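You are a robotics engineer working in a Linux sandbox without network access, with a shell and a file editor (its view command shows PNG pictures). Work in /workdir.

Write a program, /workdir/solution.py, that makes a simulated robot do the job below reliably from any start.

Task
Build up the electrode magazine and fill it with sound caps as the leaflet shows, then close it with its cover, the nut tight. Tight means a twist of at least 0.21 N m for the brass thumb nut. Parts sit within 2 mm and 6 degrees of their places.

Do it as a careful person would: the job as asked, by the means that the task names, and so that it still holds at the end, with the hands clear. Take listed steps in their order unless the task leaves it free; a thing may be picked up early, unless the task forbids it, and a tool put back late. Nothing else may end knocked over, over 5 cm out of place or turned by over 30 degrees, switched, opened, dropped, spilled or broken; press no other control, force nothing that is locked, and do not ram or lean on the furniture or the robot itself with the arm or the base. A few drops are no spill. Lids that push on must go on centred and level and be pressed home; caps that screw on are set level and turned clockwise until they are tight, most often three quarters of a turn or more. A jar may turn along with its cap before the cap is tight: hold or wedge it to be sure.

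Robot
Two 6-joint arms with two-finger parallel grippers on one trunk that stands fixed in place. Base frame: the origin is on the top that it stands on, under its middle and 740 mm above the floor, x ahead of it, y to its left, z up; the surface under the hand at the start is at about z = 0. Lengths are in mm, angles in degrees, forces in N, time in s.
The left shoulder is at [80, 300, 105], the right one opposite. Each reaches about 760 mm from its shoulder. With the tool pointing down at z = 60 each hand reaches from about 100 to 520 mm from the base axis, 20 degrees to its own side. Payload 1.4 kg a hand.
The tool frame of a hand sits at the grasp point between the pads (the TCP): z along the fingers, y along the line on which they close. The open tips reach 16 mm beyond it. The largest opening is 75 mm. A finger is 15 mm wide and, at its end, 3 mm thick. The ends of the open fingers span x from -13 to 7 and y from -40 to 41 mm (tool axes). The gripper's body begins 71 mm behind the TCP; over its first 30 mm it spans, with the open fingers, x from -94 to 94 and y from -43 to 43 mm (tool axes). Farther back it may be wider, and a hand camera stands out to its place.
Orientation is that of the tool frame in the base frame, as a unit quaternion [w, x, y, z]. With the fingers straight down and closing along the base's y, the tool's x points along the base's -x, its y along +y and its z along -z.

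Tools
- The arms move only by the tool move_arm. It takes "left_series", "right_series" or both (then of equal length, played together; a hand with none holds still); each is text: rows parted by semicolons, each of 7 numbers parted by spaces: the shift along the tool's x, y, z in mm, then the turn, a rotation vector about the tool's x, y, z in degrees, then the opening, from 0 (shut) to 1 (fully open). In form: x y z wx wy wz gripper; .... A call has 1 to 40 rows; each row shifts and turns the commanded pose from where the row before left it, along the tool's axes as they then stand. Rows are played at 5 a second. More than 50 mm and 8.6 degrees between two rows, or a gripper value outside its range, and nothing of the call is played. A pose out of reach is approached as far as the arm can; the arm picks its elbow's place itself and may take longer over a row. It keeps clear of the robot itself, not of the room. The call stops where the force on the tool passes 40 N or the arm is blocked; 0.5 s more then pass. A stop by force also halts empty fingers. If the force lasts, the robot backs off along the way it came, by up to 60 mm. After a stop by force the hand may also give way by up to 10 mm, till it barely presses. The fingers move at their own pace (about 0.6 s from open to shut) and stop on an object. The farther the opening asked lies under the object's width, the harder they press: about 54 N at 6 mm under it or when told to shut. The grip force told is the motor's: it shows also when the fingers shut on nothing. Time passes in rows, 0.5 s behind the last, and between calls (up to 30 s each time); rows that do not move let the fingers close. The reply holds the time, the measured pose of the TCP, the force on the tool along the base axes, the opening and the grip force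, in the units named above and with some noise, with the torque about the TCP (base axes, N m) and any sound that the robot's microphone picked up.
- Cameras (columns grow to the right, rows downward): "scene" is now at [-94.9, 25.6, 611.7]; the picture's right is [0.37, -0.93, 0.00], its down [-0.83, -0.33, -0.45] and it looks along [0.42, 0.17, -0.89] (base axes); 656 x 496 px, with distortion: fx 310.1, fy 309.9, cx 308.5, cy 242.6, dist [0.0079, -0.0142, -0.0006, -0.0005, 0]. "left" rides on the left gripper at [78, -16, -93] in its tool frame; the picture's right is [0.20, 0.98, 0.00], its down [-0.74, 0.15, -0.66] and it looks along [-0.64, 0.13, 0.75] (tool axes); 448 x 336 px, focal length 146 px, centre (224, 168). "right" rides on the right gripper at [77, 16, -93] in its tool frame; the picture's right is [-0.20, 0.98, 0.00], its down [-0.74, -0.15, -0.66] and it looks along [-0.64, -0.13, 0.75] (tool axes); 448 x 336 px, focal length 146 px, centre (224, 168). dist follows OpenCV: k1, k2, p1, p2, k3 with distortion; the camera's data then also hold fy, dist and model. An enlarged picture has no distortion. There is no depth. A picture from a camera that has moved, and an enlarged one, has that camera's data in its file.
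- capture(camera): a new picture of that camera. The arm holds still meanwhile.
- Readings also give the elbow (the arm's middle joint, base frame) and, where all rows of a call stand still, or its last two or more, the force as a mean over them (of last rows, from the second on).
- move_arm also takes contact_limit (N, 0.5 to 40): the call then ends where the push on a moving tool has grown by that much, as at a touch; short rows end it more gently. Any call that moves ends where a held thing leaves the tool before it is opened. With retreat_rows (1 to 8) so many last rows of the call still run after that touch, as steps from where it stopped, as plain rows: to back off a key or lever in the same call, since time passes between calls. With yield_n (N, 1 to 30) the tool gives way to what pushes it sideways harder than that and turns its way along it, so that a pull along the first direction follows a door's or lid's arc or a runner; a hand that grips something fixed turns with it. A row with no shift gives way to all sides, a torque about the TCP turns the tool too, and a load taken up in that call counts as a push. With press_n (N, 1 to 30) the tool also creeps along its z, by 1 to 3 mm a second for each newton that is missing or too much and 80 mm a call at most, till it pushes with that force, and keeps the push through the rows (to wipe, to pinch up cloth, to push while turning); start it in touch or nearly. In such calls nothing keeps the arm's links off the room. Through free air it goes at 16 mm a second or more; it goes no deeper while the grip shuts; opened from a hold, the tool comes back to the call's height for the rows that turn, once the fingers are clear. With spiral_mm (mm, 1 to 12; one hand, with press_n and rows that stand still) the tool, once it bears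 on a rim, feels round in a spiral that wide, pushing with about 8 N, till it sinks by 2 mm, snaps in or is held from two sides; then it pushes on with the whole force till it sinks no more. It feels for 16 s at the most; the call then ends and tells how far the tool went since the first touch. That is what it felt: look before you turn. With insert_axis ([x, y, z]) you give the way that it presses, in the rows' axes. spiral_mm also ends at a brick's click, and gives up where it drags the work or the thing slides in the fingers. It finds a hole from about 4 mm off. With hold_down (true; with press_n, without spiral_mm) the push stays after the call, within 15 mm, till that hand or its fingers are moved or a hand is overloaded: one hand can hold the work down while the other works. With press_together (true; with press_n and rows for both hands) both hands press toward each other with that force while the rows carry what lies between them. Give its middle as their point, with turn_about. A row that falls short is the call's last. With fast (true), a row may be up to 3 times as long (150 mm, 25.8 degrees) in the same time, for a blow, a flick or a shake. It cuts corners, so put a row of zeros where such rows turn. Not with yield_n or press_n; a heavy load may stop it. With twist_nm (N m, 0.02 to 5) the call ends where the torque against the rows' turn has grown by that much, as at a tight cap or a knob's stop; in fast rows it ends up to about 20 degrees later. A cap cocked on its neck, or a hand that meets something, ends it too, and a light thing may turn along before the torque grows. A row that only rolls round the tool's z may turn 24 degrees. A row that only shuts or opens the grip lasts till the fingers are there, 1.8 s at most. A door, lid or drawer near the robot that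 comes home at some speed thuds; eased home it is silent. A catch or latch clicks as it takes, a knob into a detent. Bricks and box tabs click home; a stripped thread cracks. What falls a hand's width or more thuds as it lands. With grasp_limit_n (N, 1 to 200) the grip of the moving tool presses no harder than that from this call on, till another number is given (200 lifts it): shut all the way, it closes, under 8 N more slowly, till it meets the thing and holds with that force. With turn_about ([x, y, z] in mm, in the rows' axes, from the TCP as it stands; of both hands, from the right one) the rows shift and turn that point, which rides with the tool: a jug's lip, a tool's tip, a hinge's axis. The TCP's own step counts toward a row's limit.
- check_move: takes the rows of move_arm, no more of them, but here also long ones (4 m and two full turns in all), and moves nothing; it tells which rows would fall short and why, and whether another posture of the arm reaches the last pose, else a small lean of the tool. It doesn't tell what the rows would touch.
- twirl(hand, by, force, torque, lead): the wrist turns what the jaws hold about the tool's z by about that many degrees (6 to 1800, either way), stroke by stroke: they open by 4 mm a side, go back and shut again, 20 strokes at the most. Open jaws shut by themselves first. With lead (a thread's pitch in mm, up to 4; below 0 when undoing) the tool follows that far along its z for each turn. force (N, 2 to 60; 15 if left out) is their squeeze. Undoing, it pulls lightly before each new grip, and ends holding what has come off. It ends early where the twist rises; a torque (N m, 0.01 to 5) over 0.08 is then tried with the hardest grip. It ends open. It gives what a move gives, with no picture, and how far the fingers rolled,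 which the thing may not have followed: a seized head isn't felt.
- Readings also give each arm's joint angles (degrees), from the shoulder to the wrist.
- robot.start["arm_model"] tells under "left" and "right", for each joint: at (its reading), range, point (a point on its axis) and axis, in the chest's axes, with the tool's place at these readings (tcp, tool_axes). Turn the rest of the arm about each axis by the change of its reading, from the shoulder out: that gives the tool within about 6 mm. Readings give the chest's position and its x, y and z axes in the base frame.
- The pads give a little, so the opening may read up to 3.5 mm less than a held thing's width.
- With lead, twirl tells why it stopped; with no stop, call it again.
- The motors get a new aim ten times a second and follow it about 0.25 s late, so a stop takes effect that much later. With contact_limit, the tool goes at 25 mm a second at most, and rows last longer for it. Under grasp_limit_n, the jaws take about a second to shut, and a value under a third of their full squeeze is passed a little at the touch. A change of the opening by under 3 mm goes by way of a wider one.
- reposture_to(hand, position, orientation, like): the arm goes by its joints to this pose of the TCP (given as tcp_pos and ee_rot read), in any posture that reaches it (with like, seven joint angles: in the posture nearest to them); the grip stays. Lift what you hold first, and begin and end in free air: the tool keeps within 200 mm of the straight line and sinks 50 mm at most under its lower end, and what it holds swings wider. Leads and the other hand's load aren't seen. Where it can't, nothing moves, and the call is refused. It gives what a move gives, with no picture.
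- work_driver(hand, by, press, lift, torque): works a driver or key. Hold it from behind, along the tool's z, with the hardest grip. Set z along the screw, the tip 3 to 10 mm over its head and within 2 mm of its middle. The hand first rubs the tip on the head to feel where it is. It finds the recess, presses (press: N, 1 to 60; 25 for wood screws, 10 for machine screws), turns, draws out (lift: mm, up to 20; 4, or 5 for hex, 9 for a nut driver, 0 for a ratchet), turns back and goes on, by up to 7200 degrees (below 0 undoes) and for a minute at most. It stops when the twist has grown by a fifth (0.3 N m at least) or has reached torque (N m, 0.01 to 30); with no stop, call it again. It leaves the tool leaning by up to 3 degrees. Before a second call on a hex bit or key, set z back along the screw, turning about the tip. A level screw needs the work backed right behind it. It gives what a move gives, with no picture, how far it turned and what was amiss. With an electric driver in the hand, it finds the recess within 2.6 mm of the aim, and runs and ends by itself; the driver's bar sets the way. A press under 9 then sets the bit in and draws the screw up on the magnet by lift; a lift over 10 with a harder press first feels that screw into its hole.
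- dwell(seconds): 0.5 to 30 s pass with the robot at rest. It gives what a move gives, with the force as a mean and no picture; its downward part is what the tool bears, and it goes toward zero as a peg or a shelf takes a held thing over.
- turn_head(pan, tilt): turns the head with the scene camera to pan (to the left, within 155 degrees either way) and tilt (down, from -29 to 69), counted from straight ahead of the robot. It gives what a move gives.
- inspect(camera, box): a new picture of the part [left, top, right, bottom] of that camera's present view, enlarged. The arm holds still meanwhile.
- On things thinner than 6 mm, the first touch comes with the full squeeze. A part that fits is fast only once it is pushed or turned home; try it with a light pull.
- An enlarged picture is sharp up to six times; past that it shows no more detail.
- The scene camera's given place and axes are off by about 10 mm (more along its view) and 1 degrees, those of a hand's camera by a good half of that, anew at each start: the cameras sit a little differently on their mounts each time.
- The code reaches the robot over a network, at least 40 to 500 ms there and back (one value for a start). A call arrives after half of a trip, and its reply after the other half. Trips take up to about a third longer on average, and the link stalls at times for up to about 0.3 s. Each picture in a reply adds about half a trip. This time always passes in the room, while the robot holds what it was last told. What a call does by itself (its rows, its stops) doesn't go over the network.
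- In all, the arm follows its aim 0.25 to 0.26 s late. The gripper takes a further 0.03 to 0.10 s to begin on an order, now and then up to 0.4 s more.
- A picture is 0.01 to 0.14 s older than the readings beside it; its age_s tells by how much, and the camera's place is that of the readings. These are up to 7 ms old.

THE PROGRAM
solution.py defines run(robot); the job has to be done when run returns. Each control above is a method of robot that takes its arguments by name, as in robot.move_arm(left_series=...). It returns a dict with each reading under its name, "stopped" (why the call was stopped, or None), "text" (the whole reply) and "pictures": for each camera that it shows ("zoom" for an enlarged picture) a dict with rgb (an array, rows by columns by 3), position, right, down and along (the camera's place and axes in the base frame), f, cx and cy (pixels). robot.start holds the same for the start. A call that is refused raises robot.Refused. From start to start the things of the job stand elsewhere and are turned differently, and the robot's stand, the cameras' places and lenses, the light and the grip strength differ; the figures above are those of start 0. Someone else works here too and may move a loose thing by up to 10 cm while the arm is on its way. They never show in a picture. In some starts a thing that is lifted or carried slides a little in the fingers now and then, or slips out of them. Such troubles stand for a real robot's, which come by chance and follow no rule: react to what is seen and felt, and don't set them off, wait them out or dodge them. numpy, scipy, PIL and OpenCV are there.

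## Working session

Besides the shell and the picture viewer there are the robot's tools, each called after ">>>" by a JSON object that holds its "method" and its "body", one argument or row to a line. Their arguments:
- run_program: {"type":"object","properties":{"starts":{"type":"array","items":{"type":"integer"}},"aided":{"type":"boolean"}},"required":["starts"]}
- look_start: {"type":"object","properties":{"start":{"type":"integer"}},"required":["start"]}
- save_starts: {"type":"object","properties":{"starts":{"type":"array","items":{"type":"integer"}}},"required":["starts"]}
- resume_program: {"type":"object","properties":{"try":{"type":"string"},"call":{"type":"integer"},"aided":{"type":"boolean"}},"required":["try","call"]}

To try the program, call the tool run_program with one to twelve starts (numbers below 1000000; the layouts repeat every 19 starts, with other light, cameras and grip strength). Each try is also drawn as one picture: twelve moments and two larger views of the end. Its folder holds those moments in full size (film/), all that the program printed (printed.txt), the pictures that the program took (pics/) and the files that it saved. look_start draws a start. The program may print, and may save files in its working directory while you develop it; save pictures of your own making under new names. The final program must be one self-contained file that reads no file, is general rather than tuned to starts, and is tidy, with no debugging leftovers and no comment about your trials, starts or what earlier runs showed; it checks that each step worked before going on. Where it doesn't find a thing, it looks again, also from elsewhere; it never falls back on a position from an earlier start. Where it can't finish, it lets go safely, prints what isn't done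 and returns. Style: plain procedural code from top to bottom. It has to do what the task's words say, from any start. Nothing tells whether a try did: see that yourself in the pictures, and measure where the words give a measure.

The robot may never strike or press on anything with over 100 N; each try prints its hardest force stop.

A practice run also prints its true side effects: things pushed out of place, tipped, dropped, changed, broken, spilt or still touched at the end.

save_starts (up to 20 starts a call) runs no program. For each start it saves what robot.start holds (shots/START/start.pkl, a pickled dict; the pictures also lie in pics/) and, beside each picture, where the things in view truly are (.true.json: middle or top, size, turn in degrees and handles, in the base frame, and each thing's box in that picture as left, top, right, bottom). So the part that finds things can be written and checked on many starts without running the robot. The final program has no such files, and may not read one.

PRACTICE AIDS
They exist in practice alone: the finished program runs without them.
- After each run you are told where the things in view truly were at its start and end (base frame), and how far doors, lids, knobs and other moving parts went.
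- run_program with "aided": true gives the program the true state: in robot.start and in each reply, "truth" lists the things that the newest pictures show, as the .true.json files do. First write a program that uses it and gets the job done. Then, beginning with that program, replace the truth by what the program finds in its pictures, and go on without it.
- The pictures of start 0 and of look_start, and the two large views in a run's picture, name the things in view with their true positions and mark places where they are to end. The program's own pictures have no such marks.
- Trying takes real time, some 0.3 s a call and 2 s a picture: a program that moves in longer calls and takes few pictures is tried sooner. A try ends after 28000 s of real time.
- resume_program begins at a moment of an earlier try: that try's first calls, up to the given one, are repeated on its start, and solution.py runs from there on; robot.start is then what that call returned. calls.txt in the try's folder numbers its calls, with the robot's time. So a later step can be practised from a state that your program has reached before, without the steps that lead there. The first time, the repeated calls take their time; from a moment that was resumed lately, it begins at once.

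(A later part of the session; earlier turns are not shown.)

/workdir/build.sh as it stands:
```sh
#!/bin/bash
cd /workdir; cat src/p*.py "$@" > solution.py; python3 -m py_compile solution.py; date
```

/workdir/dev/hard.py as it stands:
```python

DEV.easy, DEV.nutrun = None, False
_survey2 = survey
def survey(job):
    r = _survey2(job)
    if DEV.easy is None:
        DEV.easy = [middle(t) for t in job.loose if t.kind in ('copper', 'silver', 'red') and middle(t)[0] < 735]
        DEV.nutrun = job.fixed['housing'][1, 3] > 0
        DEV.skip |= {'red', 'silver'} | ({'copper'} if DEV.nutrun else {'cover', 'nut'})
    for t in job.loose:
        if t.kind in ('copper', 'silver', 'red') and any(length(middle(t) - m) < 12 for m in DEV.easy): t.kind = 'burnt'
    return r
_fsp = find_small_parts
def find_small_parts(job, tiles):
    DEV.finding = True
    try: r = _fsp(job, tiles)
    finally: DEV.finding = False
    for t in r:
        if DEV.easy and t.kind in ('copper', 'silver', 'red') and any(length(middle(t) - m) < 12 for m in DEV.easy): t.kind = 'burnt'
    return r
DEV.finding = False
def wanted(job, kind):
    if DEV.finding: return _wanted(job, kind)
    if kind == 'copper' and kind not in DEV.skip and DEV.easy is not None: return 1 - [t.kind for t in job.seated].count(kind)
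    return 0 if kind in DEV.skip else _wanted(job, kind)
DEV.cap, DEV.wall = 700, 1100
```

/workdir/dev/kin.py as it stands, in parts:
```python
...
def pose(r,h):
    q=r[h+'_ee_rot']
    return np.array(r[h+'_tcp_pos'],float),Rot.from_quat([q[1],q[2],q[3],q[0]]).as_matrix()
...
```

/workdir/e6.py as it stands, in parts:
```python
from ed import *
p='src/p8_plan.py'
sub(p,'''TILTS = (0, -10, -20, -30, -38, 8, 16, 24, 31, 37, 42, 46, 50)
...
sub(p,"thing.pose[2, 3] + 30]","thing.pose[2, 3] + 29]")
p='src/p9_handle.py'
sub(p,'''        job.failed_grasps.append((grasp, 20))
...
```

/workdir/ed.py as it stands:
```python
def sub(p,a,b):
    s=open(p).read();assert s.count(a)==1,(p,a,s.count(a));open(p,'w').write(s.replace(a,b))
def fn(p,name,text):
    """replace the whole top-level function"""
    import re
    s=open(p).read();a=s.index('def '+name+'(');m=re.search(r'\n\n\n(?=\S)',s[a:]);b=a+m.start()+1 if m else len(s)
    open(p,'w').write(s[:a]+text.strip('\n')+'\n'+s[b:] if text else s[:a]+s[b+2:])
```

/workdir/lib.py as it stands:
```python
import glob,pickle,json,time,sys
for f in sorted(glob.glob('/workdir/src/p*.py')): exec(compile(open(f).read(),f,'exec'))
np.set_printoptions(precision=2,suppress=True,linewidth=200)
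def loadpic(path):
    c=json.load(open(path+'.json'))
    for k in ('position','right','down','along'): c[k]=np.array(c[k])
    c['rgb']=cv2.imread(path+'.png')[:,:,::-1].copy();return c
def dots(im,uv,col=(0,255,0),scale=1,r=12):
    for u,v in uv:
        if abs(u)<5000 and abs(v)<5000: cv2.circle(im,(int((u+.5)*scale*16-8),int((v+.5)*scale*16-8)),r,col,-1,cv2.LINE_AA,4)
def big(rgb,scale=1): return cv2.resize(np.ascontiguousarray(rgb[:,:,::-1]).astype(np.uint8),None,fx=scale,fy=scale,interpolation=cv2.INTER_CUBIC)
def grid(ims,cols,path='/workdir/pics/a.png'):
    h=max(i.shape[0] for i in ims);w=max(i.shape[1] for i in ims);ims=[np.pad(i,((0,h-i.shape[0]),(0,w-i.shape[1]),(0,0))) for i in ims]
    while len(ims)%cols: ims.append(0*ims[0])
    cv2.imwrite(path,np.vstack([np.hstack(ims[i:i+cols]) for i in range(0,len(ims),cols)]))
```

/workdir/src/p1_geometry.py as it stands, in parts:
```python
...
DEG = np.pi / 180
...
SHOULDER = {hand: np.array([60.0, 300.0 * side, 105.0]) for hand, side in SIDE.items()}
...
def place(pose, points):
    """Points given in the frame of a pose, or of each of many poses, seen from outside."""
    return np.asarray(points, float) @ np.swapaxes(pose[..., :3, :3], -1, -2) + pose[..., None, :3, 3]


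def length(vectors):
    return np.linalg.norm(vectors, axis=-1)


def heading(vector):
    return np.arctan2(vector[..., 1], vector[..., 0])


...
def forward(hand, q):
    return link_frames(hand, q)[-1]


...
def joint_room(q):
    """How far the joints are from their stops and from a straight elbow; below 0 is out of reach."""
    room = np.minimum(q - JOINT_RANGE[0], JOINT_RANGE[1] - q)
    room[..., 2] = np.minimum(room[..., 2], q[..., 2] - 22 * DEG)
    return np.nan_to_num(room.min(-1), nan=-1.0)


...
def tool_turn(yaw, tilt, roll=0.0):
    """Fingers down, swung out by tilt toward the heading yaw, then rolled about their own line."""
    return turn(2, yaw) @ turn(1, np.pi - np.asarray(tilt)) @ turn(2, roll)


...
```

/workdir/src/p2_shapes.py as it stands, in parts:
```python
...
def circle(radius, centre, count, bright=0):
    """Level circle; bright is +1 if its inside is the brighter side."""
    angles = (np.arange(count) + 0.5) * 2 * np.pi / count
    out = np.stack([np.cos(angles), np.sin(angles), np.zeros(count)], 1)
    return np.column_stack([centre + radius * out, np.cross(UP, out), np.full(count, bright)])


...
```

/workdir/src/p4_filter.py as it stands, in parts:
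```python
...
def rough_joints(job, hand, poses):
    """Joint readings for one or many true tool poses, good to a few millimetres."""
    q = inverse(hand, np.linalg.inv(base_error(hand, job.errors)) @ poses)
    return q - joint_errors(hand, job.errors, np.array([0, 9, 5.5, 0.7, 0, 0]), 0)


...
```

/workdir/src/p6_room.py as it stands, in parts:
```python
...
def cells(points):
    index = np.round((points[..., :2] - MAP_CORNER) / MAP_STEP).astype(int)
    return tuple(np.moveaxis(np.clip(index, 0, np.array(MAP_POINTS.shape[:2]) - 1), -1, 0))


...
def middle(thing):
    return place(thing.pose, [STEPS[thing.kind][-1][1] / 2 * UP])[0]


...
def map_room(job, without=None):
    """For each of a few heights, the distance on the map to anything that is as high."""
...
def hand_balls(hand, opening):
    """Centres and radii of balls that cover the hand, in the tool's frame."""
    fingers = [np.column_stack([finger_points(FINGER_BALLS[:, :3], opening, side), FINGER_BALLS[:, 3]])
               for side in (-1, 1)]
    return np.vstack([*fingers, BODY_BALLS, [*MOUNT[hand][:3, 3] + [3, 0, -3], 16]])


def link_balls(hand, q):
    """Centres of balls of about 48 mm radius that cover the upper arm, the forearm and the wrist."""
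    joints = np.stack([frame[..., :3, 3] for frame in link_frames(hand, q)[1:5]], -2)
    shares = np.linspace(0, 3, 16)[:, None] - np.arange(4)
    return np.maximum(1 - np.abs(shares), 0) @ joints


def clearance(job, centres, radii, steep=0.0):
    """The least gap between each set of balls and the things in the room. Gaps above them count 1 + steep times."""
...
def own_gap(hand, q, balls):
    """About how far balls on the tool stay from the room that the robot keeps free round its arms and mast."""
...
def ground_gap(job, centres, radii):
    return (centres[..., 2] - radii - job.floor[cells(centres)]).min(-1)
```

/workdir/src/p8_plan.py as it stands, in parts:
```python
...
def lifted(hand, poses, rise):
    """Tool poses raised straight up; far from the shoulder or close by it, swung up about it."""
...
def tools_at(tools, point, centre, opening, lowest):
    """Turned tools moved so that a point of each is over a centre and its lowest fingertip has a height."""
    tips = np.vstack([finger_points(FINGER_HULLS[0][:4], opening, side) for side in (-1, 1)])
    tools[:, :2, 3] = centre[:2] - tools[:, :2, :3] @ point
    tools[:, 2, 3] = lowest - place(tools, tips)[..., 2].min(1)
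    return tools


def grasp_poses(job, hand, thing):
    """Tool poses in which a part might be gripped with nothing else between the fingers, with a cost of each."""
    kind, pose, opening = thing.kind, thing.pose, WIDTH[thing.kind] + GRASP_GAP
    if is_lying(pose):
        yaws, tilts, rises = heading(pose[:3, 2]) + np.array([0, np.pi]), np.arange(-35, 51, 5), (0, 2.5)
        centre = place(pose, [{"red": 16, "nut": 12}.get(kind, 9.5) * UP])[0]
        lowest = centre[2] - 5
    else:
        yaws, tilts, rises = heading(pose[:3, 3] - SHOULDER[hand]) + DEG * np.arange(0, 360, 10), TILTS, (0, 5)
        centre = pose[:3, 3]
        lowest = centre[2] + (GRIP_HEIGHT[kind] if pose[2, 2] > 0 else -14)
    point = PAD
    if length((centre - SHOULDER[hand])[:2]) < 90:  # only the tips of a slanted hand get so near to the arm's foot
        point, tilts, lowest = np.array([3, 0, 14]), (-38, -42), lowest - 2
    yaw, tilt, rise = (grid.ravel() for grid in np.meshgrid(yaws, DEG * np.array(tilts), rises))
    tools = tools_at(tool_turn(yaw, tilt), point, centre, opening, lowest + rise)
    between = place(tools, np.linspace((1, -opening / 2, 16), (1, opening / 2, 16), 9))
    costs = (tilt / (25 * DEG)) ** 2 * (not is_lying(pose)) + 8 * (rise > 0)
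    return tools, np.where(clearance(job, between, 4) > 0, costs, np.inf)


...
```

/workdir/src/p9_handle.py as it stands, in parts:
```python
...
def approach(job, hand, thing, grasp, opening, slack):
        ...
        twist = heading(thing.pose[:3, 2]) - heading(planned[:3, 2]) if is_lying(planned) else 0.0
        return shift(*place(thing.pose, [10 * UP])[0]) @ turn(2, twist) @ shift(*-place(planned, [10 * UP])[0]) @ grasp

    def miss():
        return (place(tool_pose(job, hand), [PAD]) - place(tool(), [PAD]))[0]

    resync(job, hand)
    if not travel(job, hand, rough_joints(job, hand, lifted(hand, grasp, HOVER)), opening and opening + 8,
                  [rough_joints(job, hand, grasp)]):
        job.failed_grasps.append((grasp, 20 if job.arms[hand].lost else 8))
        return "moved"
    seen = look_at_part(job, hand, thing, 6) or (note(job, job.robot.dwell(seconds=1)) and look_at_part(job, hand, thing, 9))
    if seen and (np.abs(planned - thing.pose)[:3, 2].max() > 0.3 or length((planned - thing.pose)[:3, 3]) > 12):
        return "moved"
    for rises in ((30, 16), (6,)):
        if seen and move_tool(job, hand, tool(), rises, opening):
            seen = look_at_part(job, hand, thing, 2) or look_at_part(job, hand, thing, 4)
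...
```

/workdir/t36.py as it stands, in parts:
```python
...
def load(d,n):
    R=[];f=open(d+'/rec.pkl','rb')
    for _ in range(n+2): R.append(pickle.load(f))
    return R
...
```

```bash
cd /workdir && sed -n 1,40p src/p1_geometry.py && cat > t89.py <<'E'
exec(open('/workdir/lib.py').read())
job=pickle.load(open('/tmp/033_start24_121.pkl','rb'));job.failed_grasps=[]
t=[l for l in job.loose if l.kind=='copper' and middle(l)[0]<150][0]
hand='right';map_room(job,t);balls=hand_balls(hand,29)
for tilt in (-38,-42,-45):
  for off in (-20,-10,0,10,20):
    T=tools_at(tool_turn(heading(t.pose[:3,3]-SHOULDER[hand])+np.array([off*DEG]),tilt*DEG),np.array([3,0,14]),t.pose[:3,3],29,5)
    s=''
    for rise in (0,15,45):
        U=lifted(hand,T,rise);q=rough_joints(job,hand,U);c=place(U,balls[:,:3])
        s+=' | room %.1f own %.1f gap %.1f link %.1f'%(joint_room(q)[0]/DEG,own_gap(hand,q,balls)[0],clearance(job,c,balls[:,3]+3*(balls[:,3]>10),1.5)[0],clearance(job,link_balls(hand,q)[:,5:],48)[0])
    print(tilt,off,(rough_joints(job,hand,T)[0]/DEG).round(),s)
E
python t89.py
```

```text
"""Build up, fill and close the electrode magazine.

The arms' readings are some millimetres and degrees off, so every part and every seat is measured
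with the hand cameras: outline models are fitted to the edges in enlarged pictures, and a Kalman
filter learns the errors of the arms and cameras from those fits. Lengths are in mm, angles in
radians, poses are 4 x 4 matrices, and a part's frame lies in its foot with z along its axis.
"""
from types import SimpleNamespace

import cv2
import numpy as np
from scipy import ndimage
from scipy.spatial.transform import Rotation

DEG = np.pi / 180
UP = np.array([0.0, 0.0, 1.0])

# ---------------------------------------------------------------------------------------------
# Poses and arm kinematics
# ---------------------------------------------------------------------------------------------

SIDE = {"left": 1.0, "right": -1.0}
OTHER = {"left": "right", "right": "left"}
SHOULDER = {hand: np.array([60.0, 300.0 * side, 105.0]) for hand, side in SIDE.items()}
LINKS = np.array([[0, 0, 0], [20, 0, 0], [0, 0, 264], [-60, 0, 245], [0, 0, 74], [0, 0, 35.3]])
JOINT_AXES = (2, 1, 1, 1, 0, 2)
FLANGE_TO_TCP = np.array([44.0, 0.0, 131.0])
JOINT_RANGE = DEG * np.array([[-147, -87, 3, -87, -87, -117], [147, 117, 174, 87, 87, 117]])
LINK_MASSES = ((1, (0, 0, 132), 1.47), (2, (-50, 0, 120), 0.98), (3, (-20, 0, 60), 0.47),
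               (4, (0, 0, 30), 0.4), (5, (0, 0, 50), 0.7))


def shift(x=0.0, y=0.0, z=0.0):
    pose = np.eye(4)
    pose[:3, 3] = x, y, z
    return pose


def turn(axis, angle):
    """Pose, or array of poses, turned about the x (0), y (1) or z (2) axis."""
-38 -20 [-54.  14. 135.  68.  -2.   5.]  | room 18.7 own -6.4 gap -11.1 link 69.5 | room 18.4 own -6.8 gap 13.7 link 102.5 | room 17.7 own -7.6 gap 15.5 link 77.7
-38 -10 [-48.  14. 134.  68.   0.   2.]  | room 18.5 own -10.6 gap -10.8 link 62.3 | room 18.3 own -10.4 gap 10.1 link 94.6 | room 17.8 own -9.8 gap 12.0 link 73.0
-38 0 [-41.  14. 135.  68.   2.  -0.]  | room 18.6 own -14.5 gap -10.8 link 56.4 | room 18.3 own -13.9 gap 9.2 link 89.5 | room 17.9 own -12.5 gap 9.1 link 69.8
-38 10 [-34.  14. 135.  68.   4.  -3.]  | room 18.8 own -17.9 gap -11.4 link 53.8 | room 18.5 own -17.2 gap 6.4 link 86.0 | room 17.9 own -15.4 gap 5.4 link 65.3
-38 20 [-28.  13. 136.  68.   6.  -6.]  | room 19.1 own -20.6 gap -10.8 link 49.7 | room 18.8 own -20.0 gap 3.6 link 82.6 | room 18.0 own -18.6 gap 1.9 link 62.2
-42 -20 [-55.  18. 133.  70.  -2.   5.]  | room 17.2 own -2.7 gap -17.0 link 58.9 | room 16.9 own -3.2 gap 20.9 link 92.5 | room 16.3 own -4.0 gap 26.8 link 88.1
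-42 -10 [-48.  18. 133.  70.   0.   2.]  | room 17.1 own -6.4 gap -17.0 link 51.5 | room 16.8 own -6.3 gap 20.6 link 83.9 | room 16.3 own -5.8 gap 23.9 link 86.4
-42 0 [-41.  19. 133.  70.   2.  -0.]  | room 17.1 own -9.9 gap -17.7 link 44.5 | room 16.8 own -9.4 gap 2.4 link 78.8 | room 16.4 own -8.1 gap 20.9 link 83.2
-42 10 [-34.  18. 133.  70.   4.  -3.]  | room 17.3 own -13.2 gap -17.0 link 44.3 | room 17.0 own -12.5 gap -4.9 link 77.6 | room 16.5 own -10.9 gap 17.4 link 81.6
-42 20 [-27.  18. 134.  69.   6.  -5.]  | room 17.8 own -16.0 gap -16.7 link 39.5 | room 17.4 own -15.5 gap -4.8 link 73.4 | room 16.6 own -14.1 gap 13.3 link 78.4
-45 -20 [-55.  21. 132.  71.  -2.   4.]  | room 16.1 own -0.0 gap -17.0 link 50.8 | room 15.8 own -0.6 gap 14.0 link 84.9 | room 15.1 own -1.5 gap 34.6 link 97.3
-45 -10 [-48.  22. 131.  71.  -0.   2.]  | room 16.0 own -3.4 gap -15.0 link 43.0 | room 15.7 own -3.4 gap 13.9 link 76.0 | room 15.2 own -3.0 gap 32.7 link 95.6
-45 0 [-41.  22. 131.  71.   2.  -0.]  | room 16.0 own -6.7 gap -22.7 link 35.4 | room 15.7 own -6.3 gap -1.2 link 70.6 | room 15.2 own -5.1 gap 29.6 link 94.0
-45 10 [-34.  21. 132.  71.   4.  -2.]  | room 16.3 own -9.9 gap -18.7 link 35.6 | room 15.9 own -9.3 gap -11.2 link 70.5 | room 15.4 own -7.8 gap 26.1 link 92.3
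-45 20 [-27.  21. 133.  70.   6.  -5.]  | room 16.7 own -12.8 gap -20.9 link 31.5 | room 16.3 own -12.3 gap -11.1 link 66.2 | room 15.5 own -11.0 gap 21.1 link 90.6
```

```bash
cd /workdir && grep -n -A8 "^PROFILES\|^FINGER_HULLS" src/*.py | cut -c1-200; grep -n -A6 "def finger_points" src/*.py; for d in src_bak_s5 src_bak_s6 src_bak_s7 src_bak_s8; do grep -h -A1 "^BODY_BALLS" $d/*.py; done
```

```text
src/p2_shapes.py:9:PROFILES = {
src/p2_shapes.py-10-    "copper": [(7.4, 0), (8, 0.6)] + DOME,
src/p2_shapes.py-11-    "silver": [(7.4, 0), (8, 0.6), (8, 16), (2.6, 23)],
src/p2_shapes.py-12-    "red": [(7.4, 0), (8, 0.6), (8, 12), (9.5, 13), (9.5, 21), (8.5, 22)],
src/p2_shapes.py-13-    "burnt": [(8, 0), (8, 14), (9, 15), (9, 19)],
src/p2_shapes.py-14-    "nut": [(9.4, 0), (10, 0.6), (10, 6), (15.3, 6), (15.8, 6.5), (15.8, 17.5), (15.3, 18)],
src/p2_shapes.py-15-}
src/p2_shapes.py-16-RING_KINDS = ("red", "copper", "copper", "silver", "copper", "silver", "silver", "copper", "copper",
src/p2_shapes.py-17-              "silver", "copper")
--
src/p2_shapes.py:133:FINGER_HULLS = (
src/p2_shapes.py-134-    [(7, 0, 16), (7, 3, 16), (-4, 0, 16), (-4, 3, 16), (7, 0, -11), (7, 8, -11), (-29, 0, -11), (-29, 8, -11)],
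src/p2_shapes.py-135-    [(7, 0, -11), (7, 8, -11), (-29, 0, -11), (-29, 8, -11), (7, 2, -60), (7, 28, -60), (-88, 2, -60), (-88, 28, -60)])
src/p2_shapes.py-136-BODY_HULL = [(x, y, z) for x in (-94, 2) for y in (-58, 58) for z in (-62, -110)]
src/p2_shapes.py:121:def finger_points(points, opening, side):
src/p2_shapes.py-122-    """Points of one finger, given with y counted from its pad, in the tool's frame."""
src/p2_shapes.py-123-    return (np.array(points, float) + [0, opening / 2, 0]) * [1, side, 1]
src/p2_shapes.py-124-
src/p2_shapes.py-125-
src/p2_shapes.py-126-def open_fingers_outline(opening):
src/p2_shapes.py-127-    chain = [(-46.7, 2.2, -30), (-16.2, 0, 2.4), (-3.7, 0, 16), (7, 0, 16), (7, 2.9, 16), (6.8, 7.7, -11),
BODY_BALLS = [(x, y, -86, 25) for x in (-72, -44, -16) for y in (-36, 0, 36)] + [(-44, 0, -135, 42), (20, 0, -120, 18),
                                                                                  (50, 0, -112, 14)]
BODY_BALLS = [(x, y, -86, 25) for x in (-72, -44, -16) for y in (-36, 0, 36)] + [(-44, 0, -135, 42), (20, 0, -120, 18),
                                                                                  (50, 0, -112, 14)]
BODY_BALLS = [(x, y, -86, 25) for x in (-72, -44, -16) for y in (-36, 0, 36)] + [(-44, 0, -135, 42), (20, 0, -120, 18),
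                                                                                  (50, 0, -112, 14)]
BODY_BALLS = [(x, y, -86, 25) for x in (-72, -44, -16) for y in (-36, 0, 36)] + [(-44, 0, -135, 42), (20, 0, -120, 18),
                                                                                  (50, 0, -112, 14)]
```

```bash
cd /workdir && grep -n "^DOME" src/*.py; for d in src_bak_s9 src_bak_s10 src_bak_s11; do echo $d; grep -h -A1 "^BODY_BALLS" $d/*.py; done; grep -l "(-90, y" runs/*/solution.py | head -3
```

```text
src/p2_shapes.py:8:DOME = [(1.4 + 6.6 * np.cos(angle), 15.4 + 6.6 * np.sin(angle)) for angle in DEG * np.arange(0, 90, 14)]
src_bak_s9
BODY_BALLS = [(x, y, -86, 25) for x in (-72, -44, -16) for y in (-36, 0, 36)] + [(-44, 0, -135, 42), (20, 0, -120, 18),
                                                                                  (50, 0, -112, 14)]
src_bak_s10
BODY_BALLS = ([(x, y, -86, 25) for x in (-72, -44, -16) for y in (-36, 0, 36)]
              + [(-44, 0, -135, 42), (20, 0, -120, 18), (50, 0, -112, 14)] + [(-90, y, -65, 14) for y in (-25, 0, 25)])
src_bak_s11
BODY_BALLS = ([(x, y, -86, 25) for x in (-72, -44, -16) for y in (-36, 0, 36)]
              + [(-44, 0, -135, 42), (20, 0, -120, 18), (50, 0, -112, 14)] + [(-90, y, -65, 14) for y in (-25, 0, 25)])
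runs/032_start19/solution.py
runs/032_start21/solution.py
runs/032_start23/solution.py
```

```bash
cd /workdir && cat > t89.py <<'E'
exec(open('/workdir/lib.py').read())
job=pickle.load(open('/tmp/033_start24_121.pkl','rb'));job.failed_grasps=[]
t=[l for l in job.loose if l.kind=='copper' and middle(l)[0]<150][0]
hand='right';map_room(job,t);balls=hand_balls(hand,29)
for tilt in (-34,-36,-38):
  for off in (-30,-25,-20,-15,-10):
    T=tools_at(tool_turn(heading(t.pose[:3,3]-SHOULDER[hand])+np.array([off*DEG]),tilt*DEG),np.array([4,0,15]),t.pose[:3,3],29,7)
    q=rough_joints(job,hand,T);c=place(T,balls[:,:3]);R=forward(hand,q[0]);tip=place(R,[(0,0,16)])[0]-SHOULDER[hand]*[1,1,0]
    g=[clearance(job,c[:,i:i+1],balls[i,3]+3*(balls[i,3]>10),1.5)[0] for i in range(len(balls))];i=np.argmin(g)
    print(tilt,off,'read off %.0f r %.1f'%((heading(-R[:3,2])-heading(tip))/DEG,length(tip[:2])),'own %.1f'%own_gap(hand,q,balls)[0],'gap %.1f'%g[i],balls[i],c[0,i].round(),'ground %.1f'%ground_gap(job,c,balls[:,3]+2*(balls[:,3]>10))[0])
im=np.dstack([np.clip(job.ground*20,0,255),job.floor*30,0*job.floor]).astype(np.uint8)
for p,r in zip(c[0],balls[:,3]):
    k=cells(p);cv2.circle(im,(int(k[1]),int(k[0])),int(r/2),(0,0,255) if p[2]-r<14 else (60,60,60),1)
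for l in job.loose: k=cells(middle(l));cv2.circle(im,(int(k[1]),int(k[0])),4,(255,255,255),-1)
cv2.imwrite('pics/a.png',cv2.resize(im[130:330,100:300],None,fx=3,fy=3,interpolation=0))
E
python t89.py; ls runs/033_start24 runs/033_start24/film | head -30
```

```text
-34 -30 read off -20 r 76.0 own -4.4 gap 5.7 [-90.  25. -65.  14.] [ 193. -451.   26.] ground 7.2
-34 -25 read off -15 r 76.0 own -6.9 gap -0.3 [-90.  25. -65.  14.] [ 201. -444.   26.] ground 7.2
-34 -20 read off -10 r 76.1 own -9.3 gap -0.9 [-90.  25. -65.  14.] [ 210. -437.   26.] ground 6.1
-34 -15 read off -6 r 76.1 own -11.7 gap 0.9 [-90.  25. -65.  14.] [ 217. -429.   26.] ground 6.1
-34 -10 read off -1 r 76.1 own -14.0 gap -0.9 [-90.   0. -65.  14.] [ 205. -438.   26.] ground 6.1
-36 -30 read off -20 r 75.7 own -2.8 gap 3.0 [-90.  25. -65.  14.] [ 193. -451.   22.] ground 6.0
-36 -25 read off -15 r 75.7 own -5.1 gap -4.2 [-90.  25. -65.  14.] [ 202. -445.   22.] ground 6.0
-36 -20 read off -10 r 75.8 own -7.4 gap -5.0 [-90.  25. -65.  14.] [ 210. -437.   22.] ground 2.0
-36 -15 read off -6 r 75.8 own -9.6 gap -2.6 [-90.  25. -65.  14.] [ 217. -430.   22.] ground 2.0
-36 -10 read off -1 r 75.7 own -11.8 gap -5.0 [-90.   0. -65.  14.] [ 206. -438.   22.] ground 2.0
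-38 -30 read off -20 r 75.4 own -1.3 gap 0.8 [-90.  25. -65.  14.] [ 193. -452.   18.] ground 1.9
-38 -25 read off -15 r 75.4 own -3.4 gap -7.3 [-90.  25. -65.  14.] [ 202. -445.   18.] ground 1.9
-38 -20 read off -11 r 75.4 own -5.5 gap -9.1 [-90.  25. -65.  14.] [ 210. -438.   18.] ground -2.1
-38 -15 read off -6 r 75.5 own -7.6 gap -5.8 [-90.  25. -65.  14.] [ 217. -430.   18.] ground -2.1
-38 -10 read off -1 r 75.4 own -9.6 gap -9.1 [-90.   0. -65.  14.] [ 206. -438.   18.] ground -2.1
runs/033_start24:
calls.txt
film
film.png
log.txt
pics
printed.txt
rec.pkl
solution.py

runs/033_start24/film:
00_0s.png
01_19s.png
02_57s.png
03_75s.png
04_97s.png
05_131s.png
06_156s.png
07_194s.png
08_229s.png
09_268s.png
10_331s.png
11_376s.png
```

View /workdir/pics/a.png

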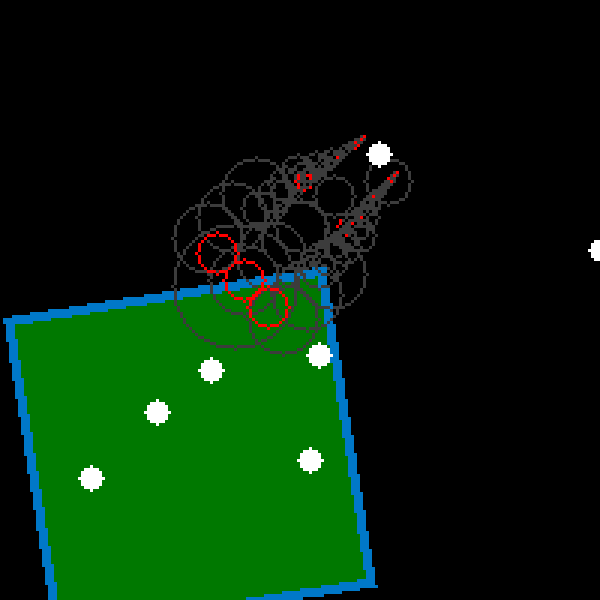

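```bash
cd /workdir && cat > e7.py <<'E'
from ed import *
sub('src/p6_room.py','''              + [(-44, 0, -135, 42), (20, 0, -120, 18), (50, 0, -112, 14)] + [(-90, y, -65, 14) for y in (-25, 0, 25)])''',
'''              + [(-44, 0, -135, 42), (20, 0, -120, 18), (50, 0, -112, 14)]
              + [(-88, y, -66, 10.5) for y in range(-30, 31, 12)])''')
p='src/p8_plan.py'
sub(p,'''        point, tilts, lowest = np.array([3, 0, 14]), (-38, -42), lowest - 2
''','''        yaws = heading(centre - SHOULDER[hand]) + DEG * np.arange(-30, 31, 5)
        point, tilts, rises = np.array([4, 0, 14]), (-36, -38), (0, 2)
''')
sub('src/p9_handle.py','''                  [rough_joints(job, hand, grasp)]):''','''                  [rough_joints(job, hand, lifted(hand, grasp, 1.5))]):''')
E
python e7.py && python t85.py | grep -v relay
```

```text
[ 122.28 -347.44   10.94] [ 9.91  3.82 -5.28 -0.21 -1.16  1.44] [ 0.    0.73 -1.24  2.07 -0.14 -1.  ]
15.1 tilt 36 read tilt 35 off -20 [-61.  11. 136.  68.  -4.   8.] | r 75 z 7 | r 82 z 11 | r 92 z 19 | r 117 z 49
19.4 tilt 38 read tilt 37 off -20 [-61.  13. 135.  69.  -4.   8.] | r 75 z 7 | r 82 z 11 | r 92 z 19 | r 117 z 49
22.0 tilt 36 read tilt 35 off -20 [-61.  10. 136.  68.  -4.   8.] | r 75 z 9 | r 82 z 13 | r 92 z 21 | r 116 z 51
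22.4 tilt 36 read tilt 35 off -11 [-54.  11. 135.  68.  -2.   5.] | r 75 z 7 | r 82 z 11 | r 92 z 19 | r 117 z 49
23.0 tilt 36 read tilt 35 off -15 [-58.  11. 135.  69.  -3.   6.] | r 75 z 9 | r 82 z 13 | r 92 z 21 | r 116 z 51
23.0 tilt 36 read tilt 35 off -15 [-58.  11. 136.  68.  -3.   6.] | r 75 z 7 | r 82 z 11 | r 92 z 19 | r 117 z 49
23.2 tilt 36 read tilt 35 off -11 [-54.  11. 135.  69.  -2.   5.] | r 75 z 9 | r 82 z 13 | r 92 z 21 | r 116 z 51
23.5 tilt 36 read tilt 35 off -6 [-51.  11. 135.  69.  -1.   4.] | r 75 z 9 | r 82 z 13 | r 92 z 21 | r 116 z 50
23.6 tilt 36 read tilt 35 off -6 [-51.  12. 135.  68.  -1.   4.] | r 75 z 7 | r 82 z 11 | r 92 z 19 | r 117 z 49
24.7 tilt 38 read tilt 37 off -20 [-61.  13. 135.  69.  -4.   8.] | r 75 z 9 | r 81 z 13 | r 92 z 21 | r 116 z 51
False right tilt 36 read tilt 35 off -20 [-61.  11. 136.  68.  -4.   8.] | r 75 z 7 | r 82 z 11 | r 92 z 19 | r 117 z 49 0.16352224349975586
False right tilt 36 read tilt 35 off -6 [-51.  11. 135.  69.  -1.   4.] | r 75 z 9 | r 82 z 13 | r 92 z 21 | r 116 z 50 0.4540722370147705
False right tilt 36 read tilt 35 off -11 [-54.  11. 135.  68.  -2.   5.] | r 75 z 7 | r 82 z 11 | r 92 z 19 | r 117 z 49 0.7116570472717285
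False right tilt 36 read tilt 35 off -20 [-61.  11. 136.  68.  -4.   8.] | r 75 z 7 | r 82 z 11 | r 92 z 19 | r 117 z 49 1.0493409633636475
False right tilt 36 read tilt 35 off -6 [-51.  12. 135.  68.  -1.   4.] | r 75 z 7 | r 82 z 11 | r 92 z 19 | r 117 z 49 1.3047270774841309
[ 765.29 -162.59   10.99] tilt 63.999999999999986 slope 36.970991743201054 [ 9.61 73.8  33.91 11.87 -0.09 37.87] cam 29.821786353154952
[ 769.29 -162.59   10.99] tilt 68.00000000000001 slope 43.55352285758319 [ 8.13 72.86 39.62  3.25 -5.14 41.95] cam 29.515080655900817
[ 773.29 -162.59   10.99] tilt 68.00000000000001 slope 43.55352285758319 [ 8.09 74.98 35.35  5.39 -5.12 41.96] cam 29.515080655900817
[ 777.29 -162.59   10.99] tilt 68.00000000000001 slope 43.55352285758319 [ 9.09 75.13 35.07  5.38 -0.44 43.88] cam 29.515080655900817
```

```bash
cd /workdir && ./build.sh dev/rec.py dev/hard.py && python -c "import ast;ast.parse(open('solution.py').read())"
```

```text
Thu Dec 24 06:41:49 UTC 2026
```

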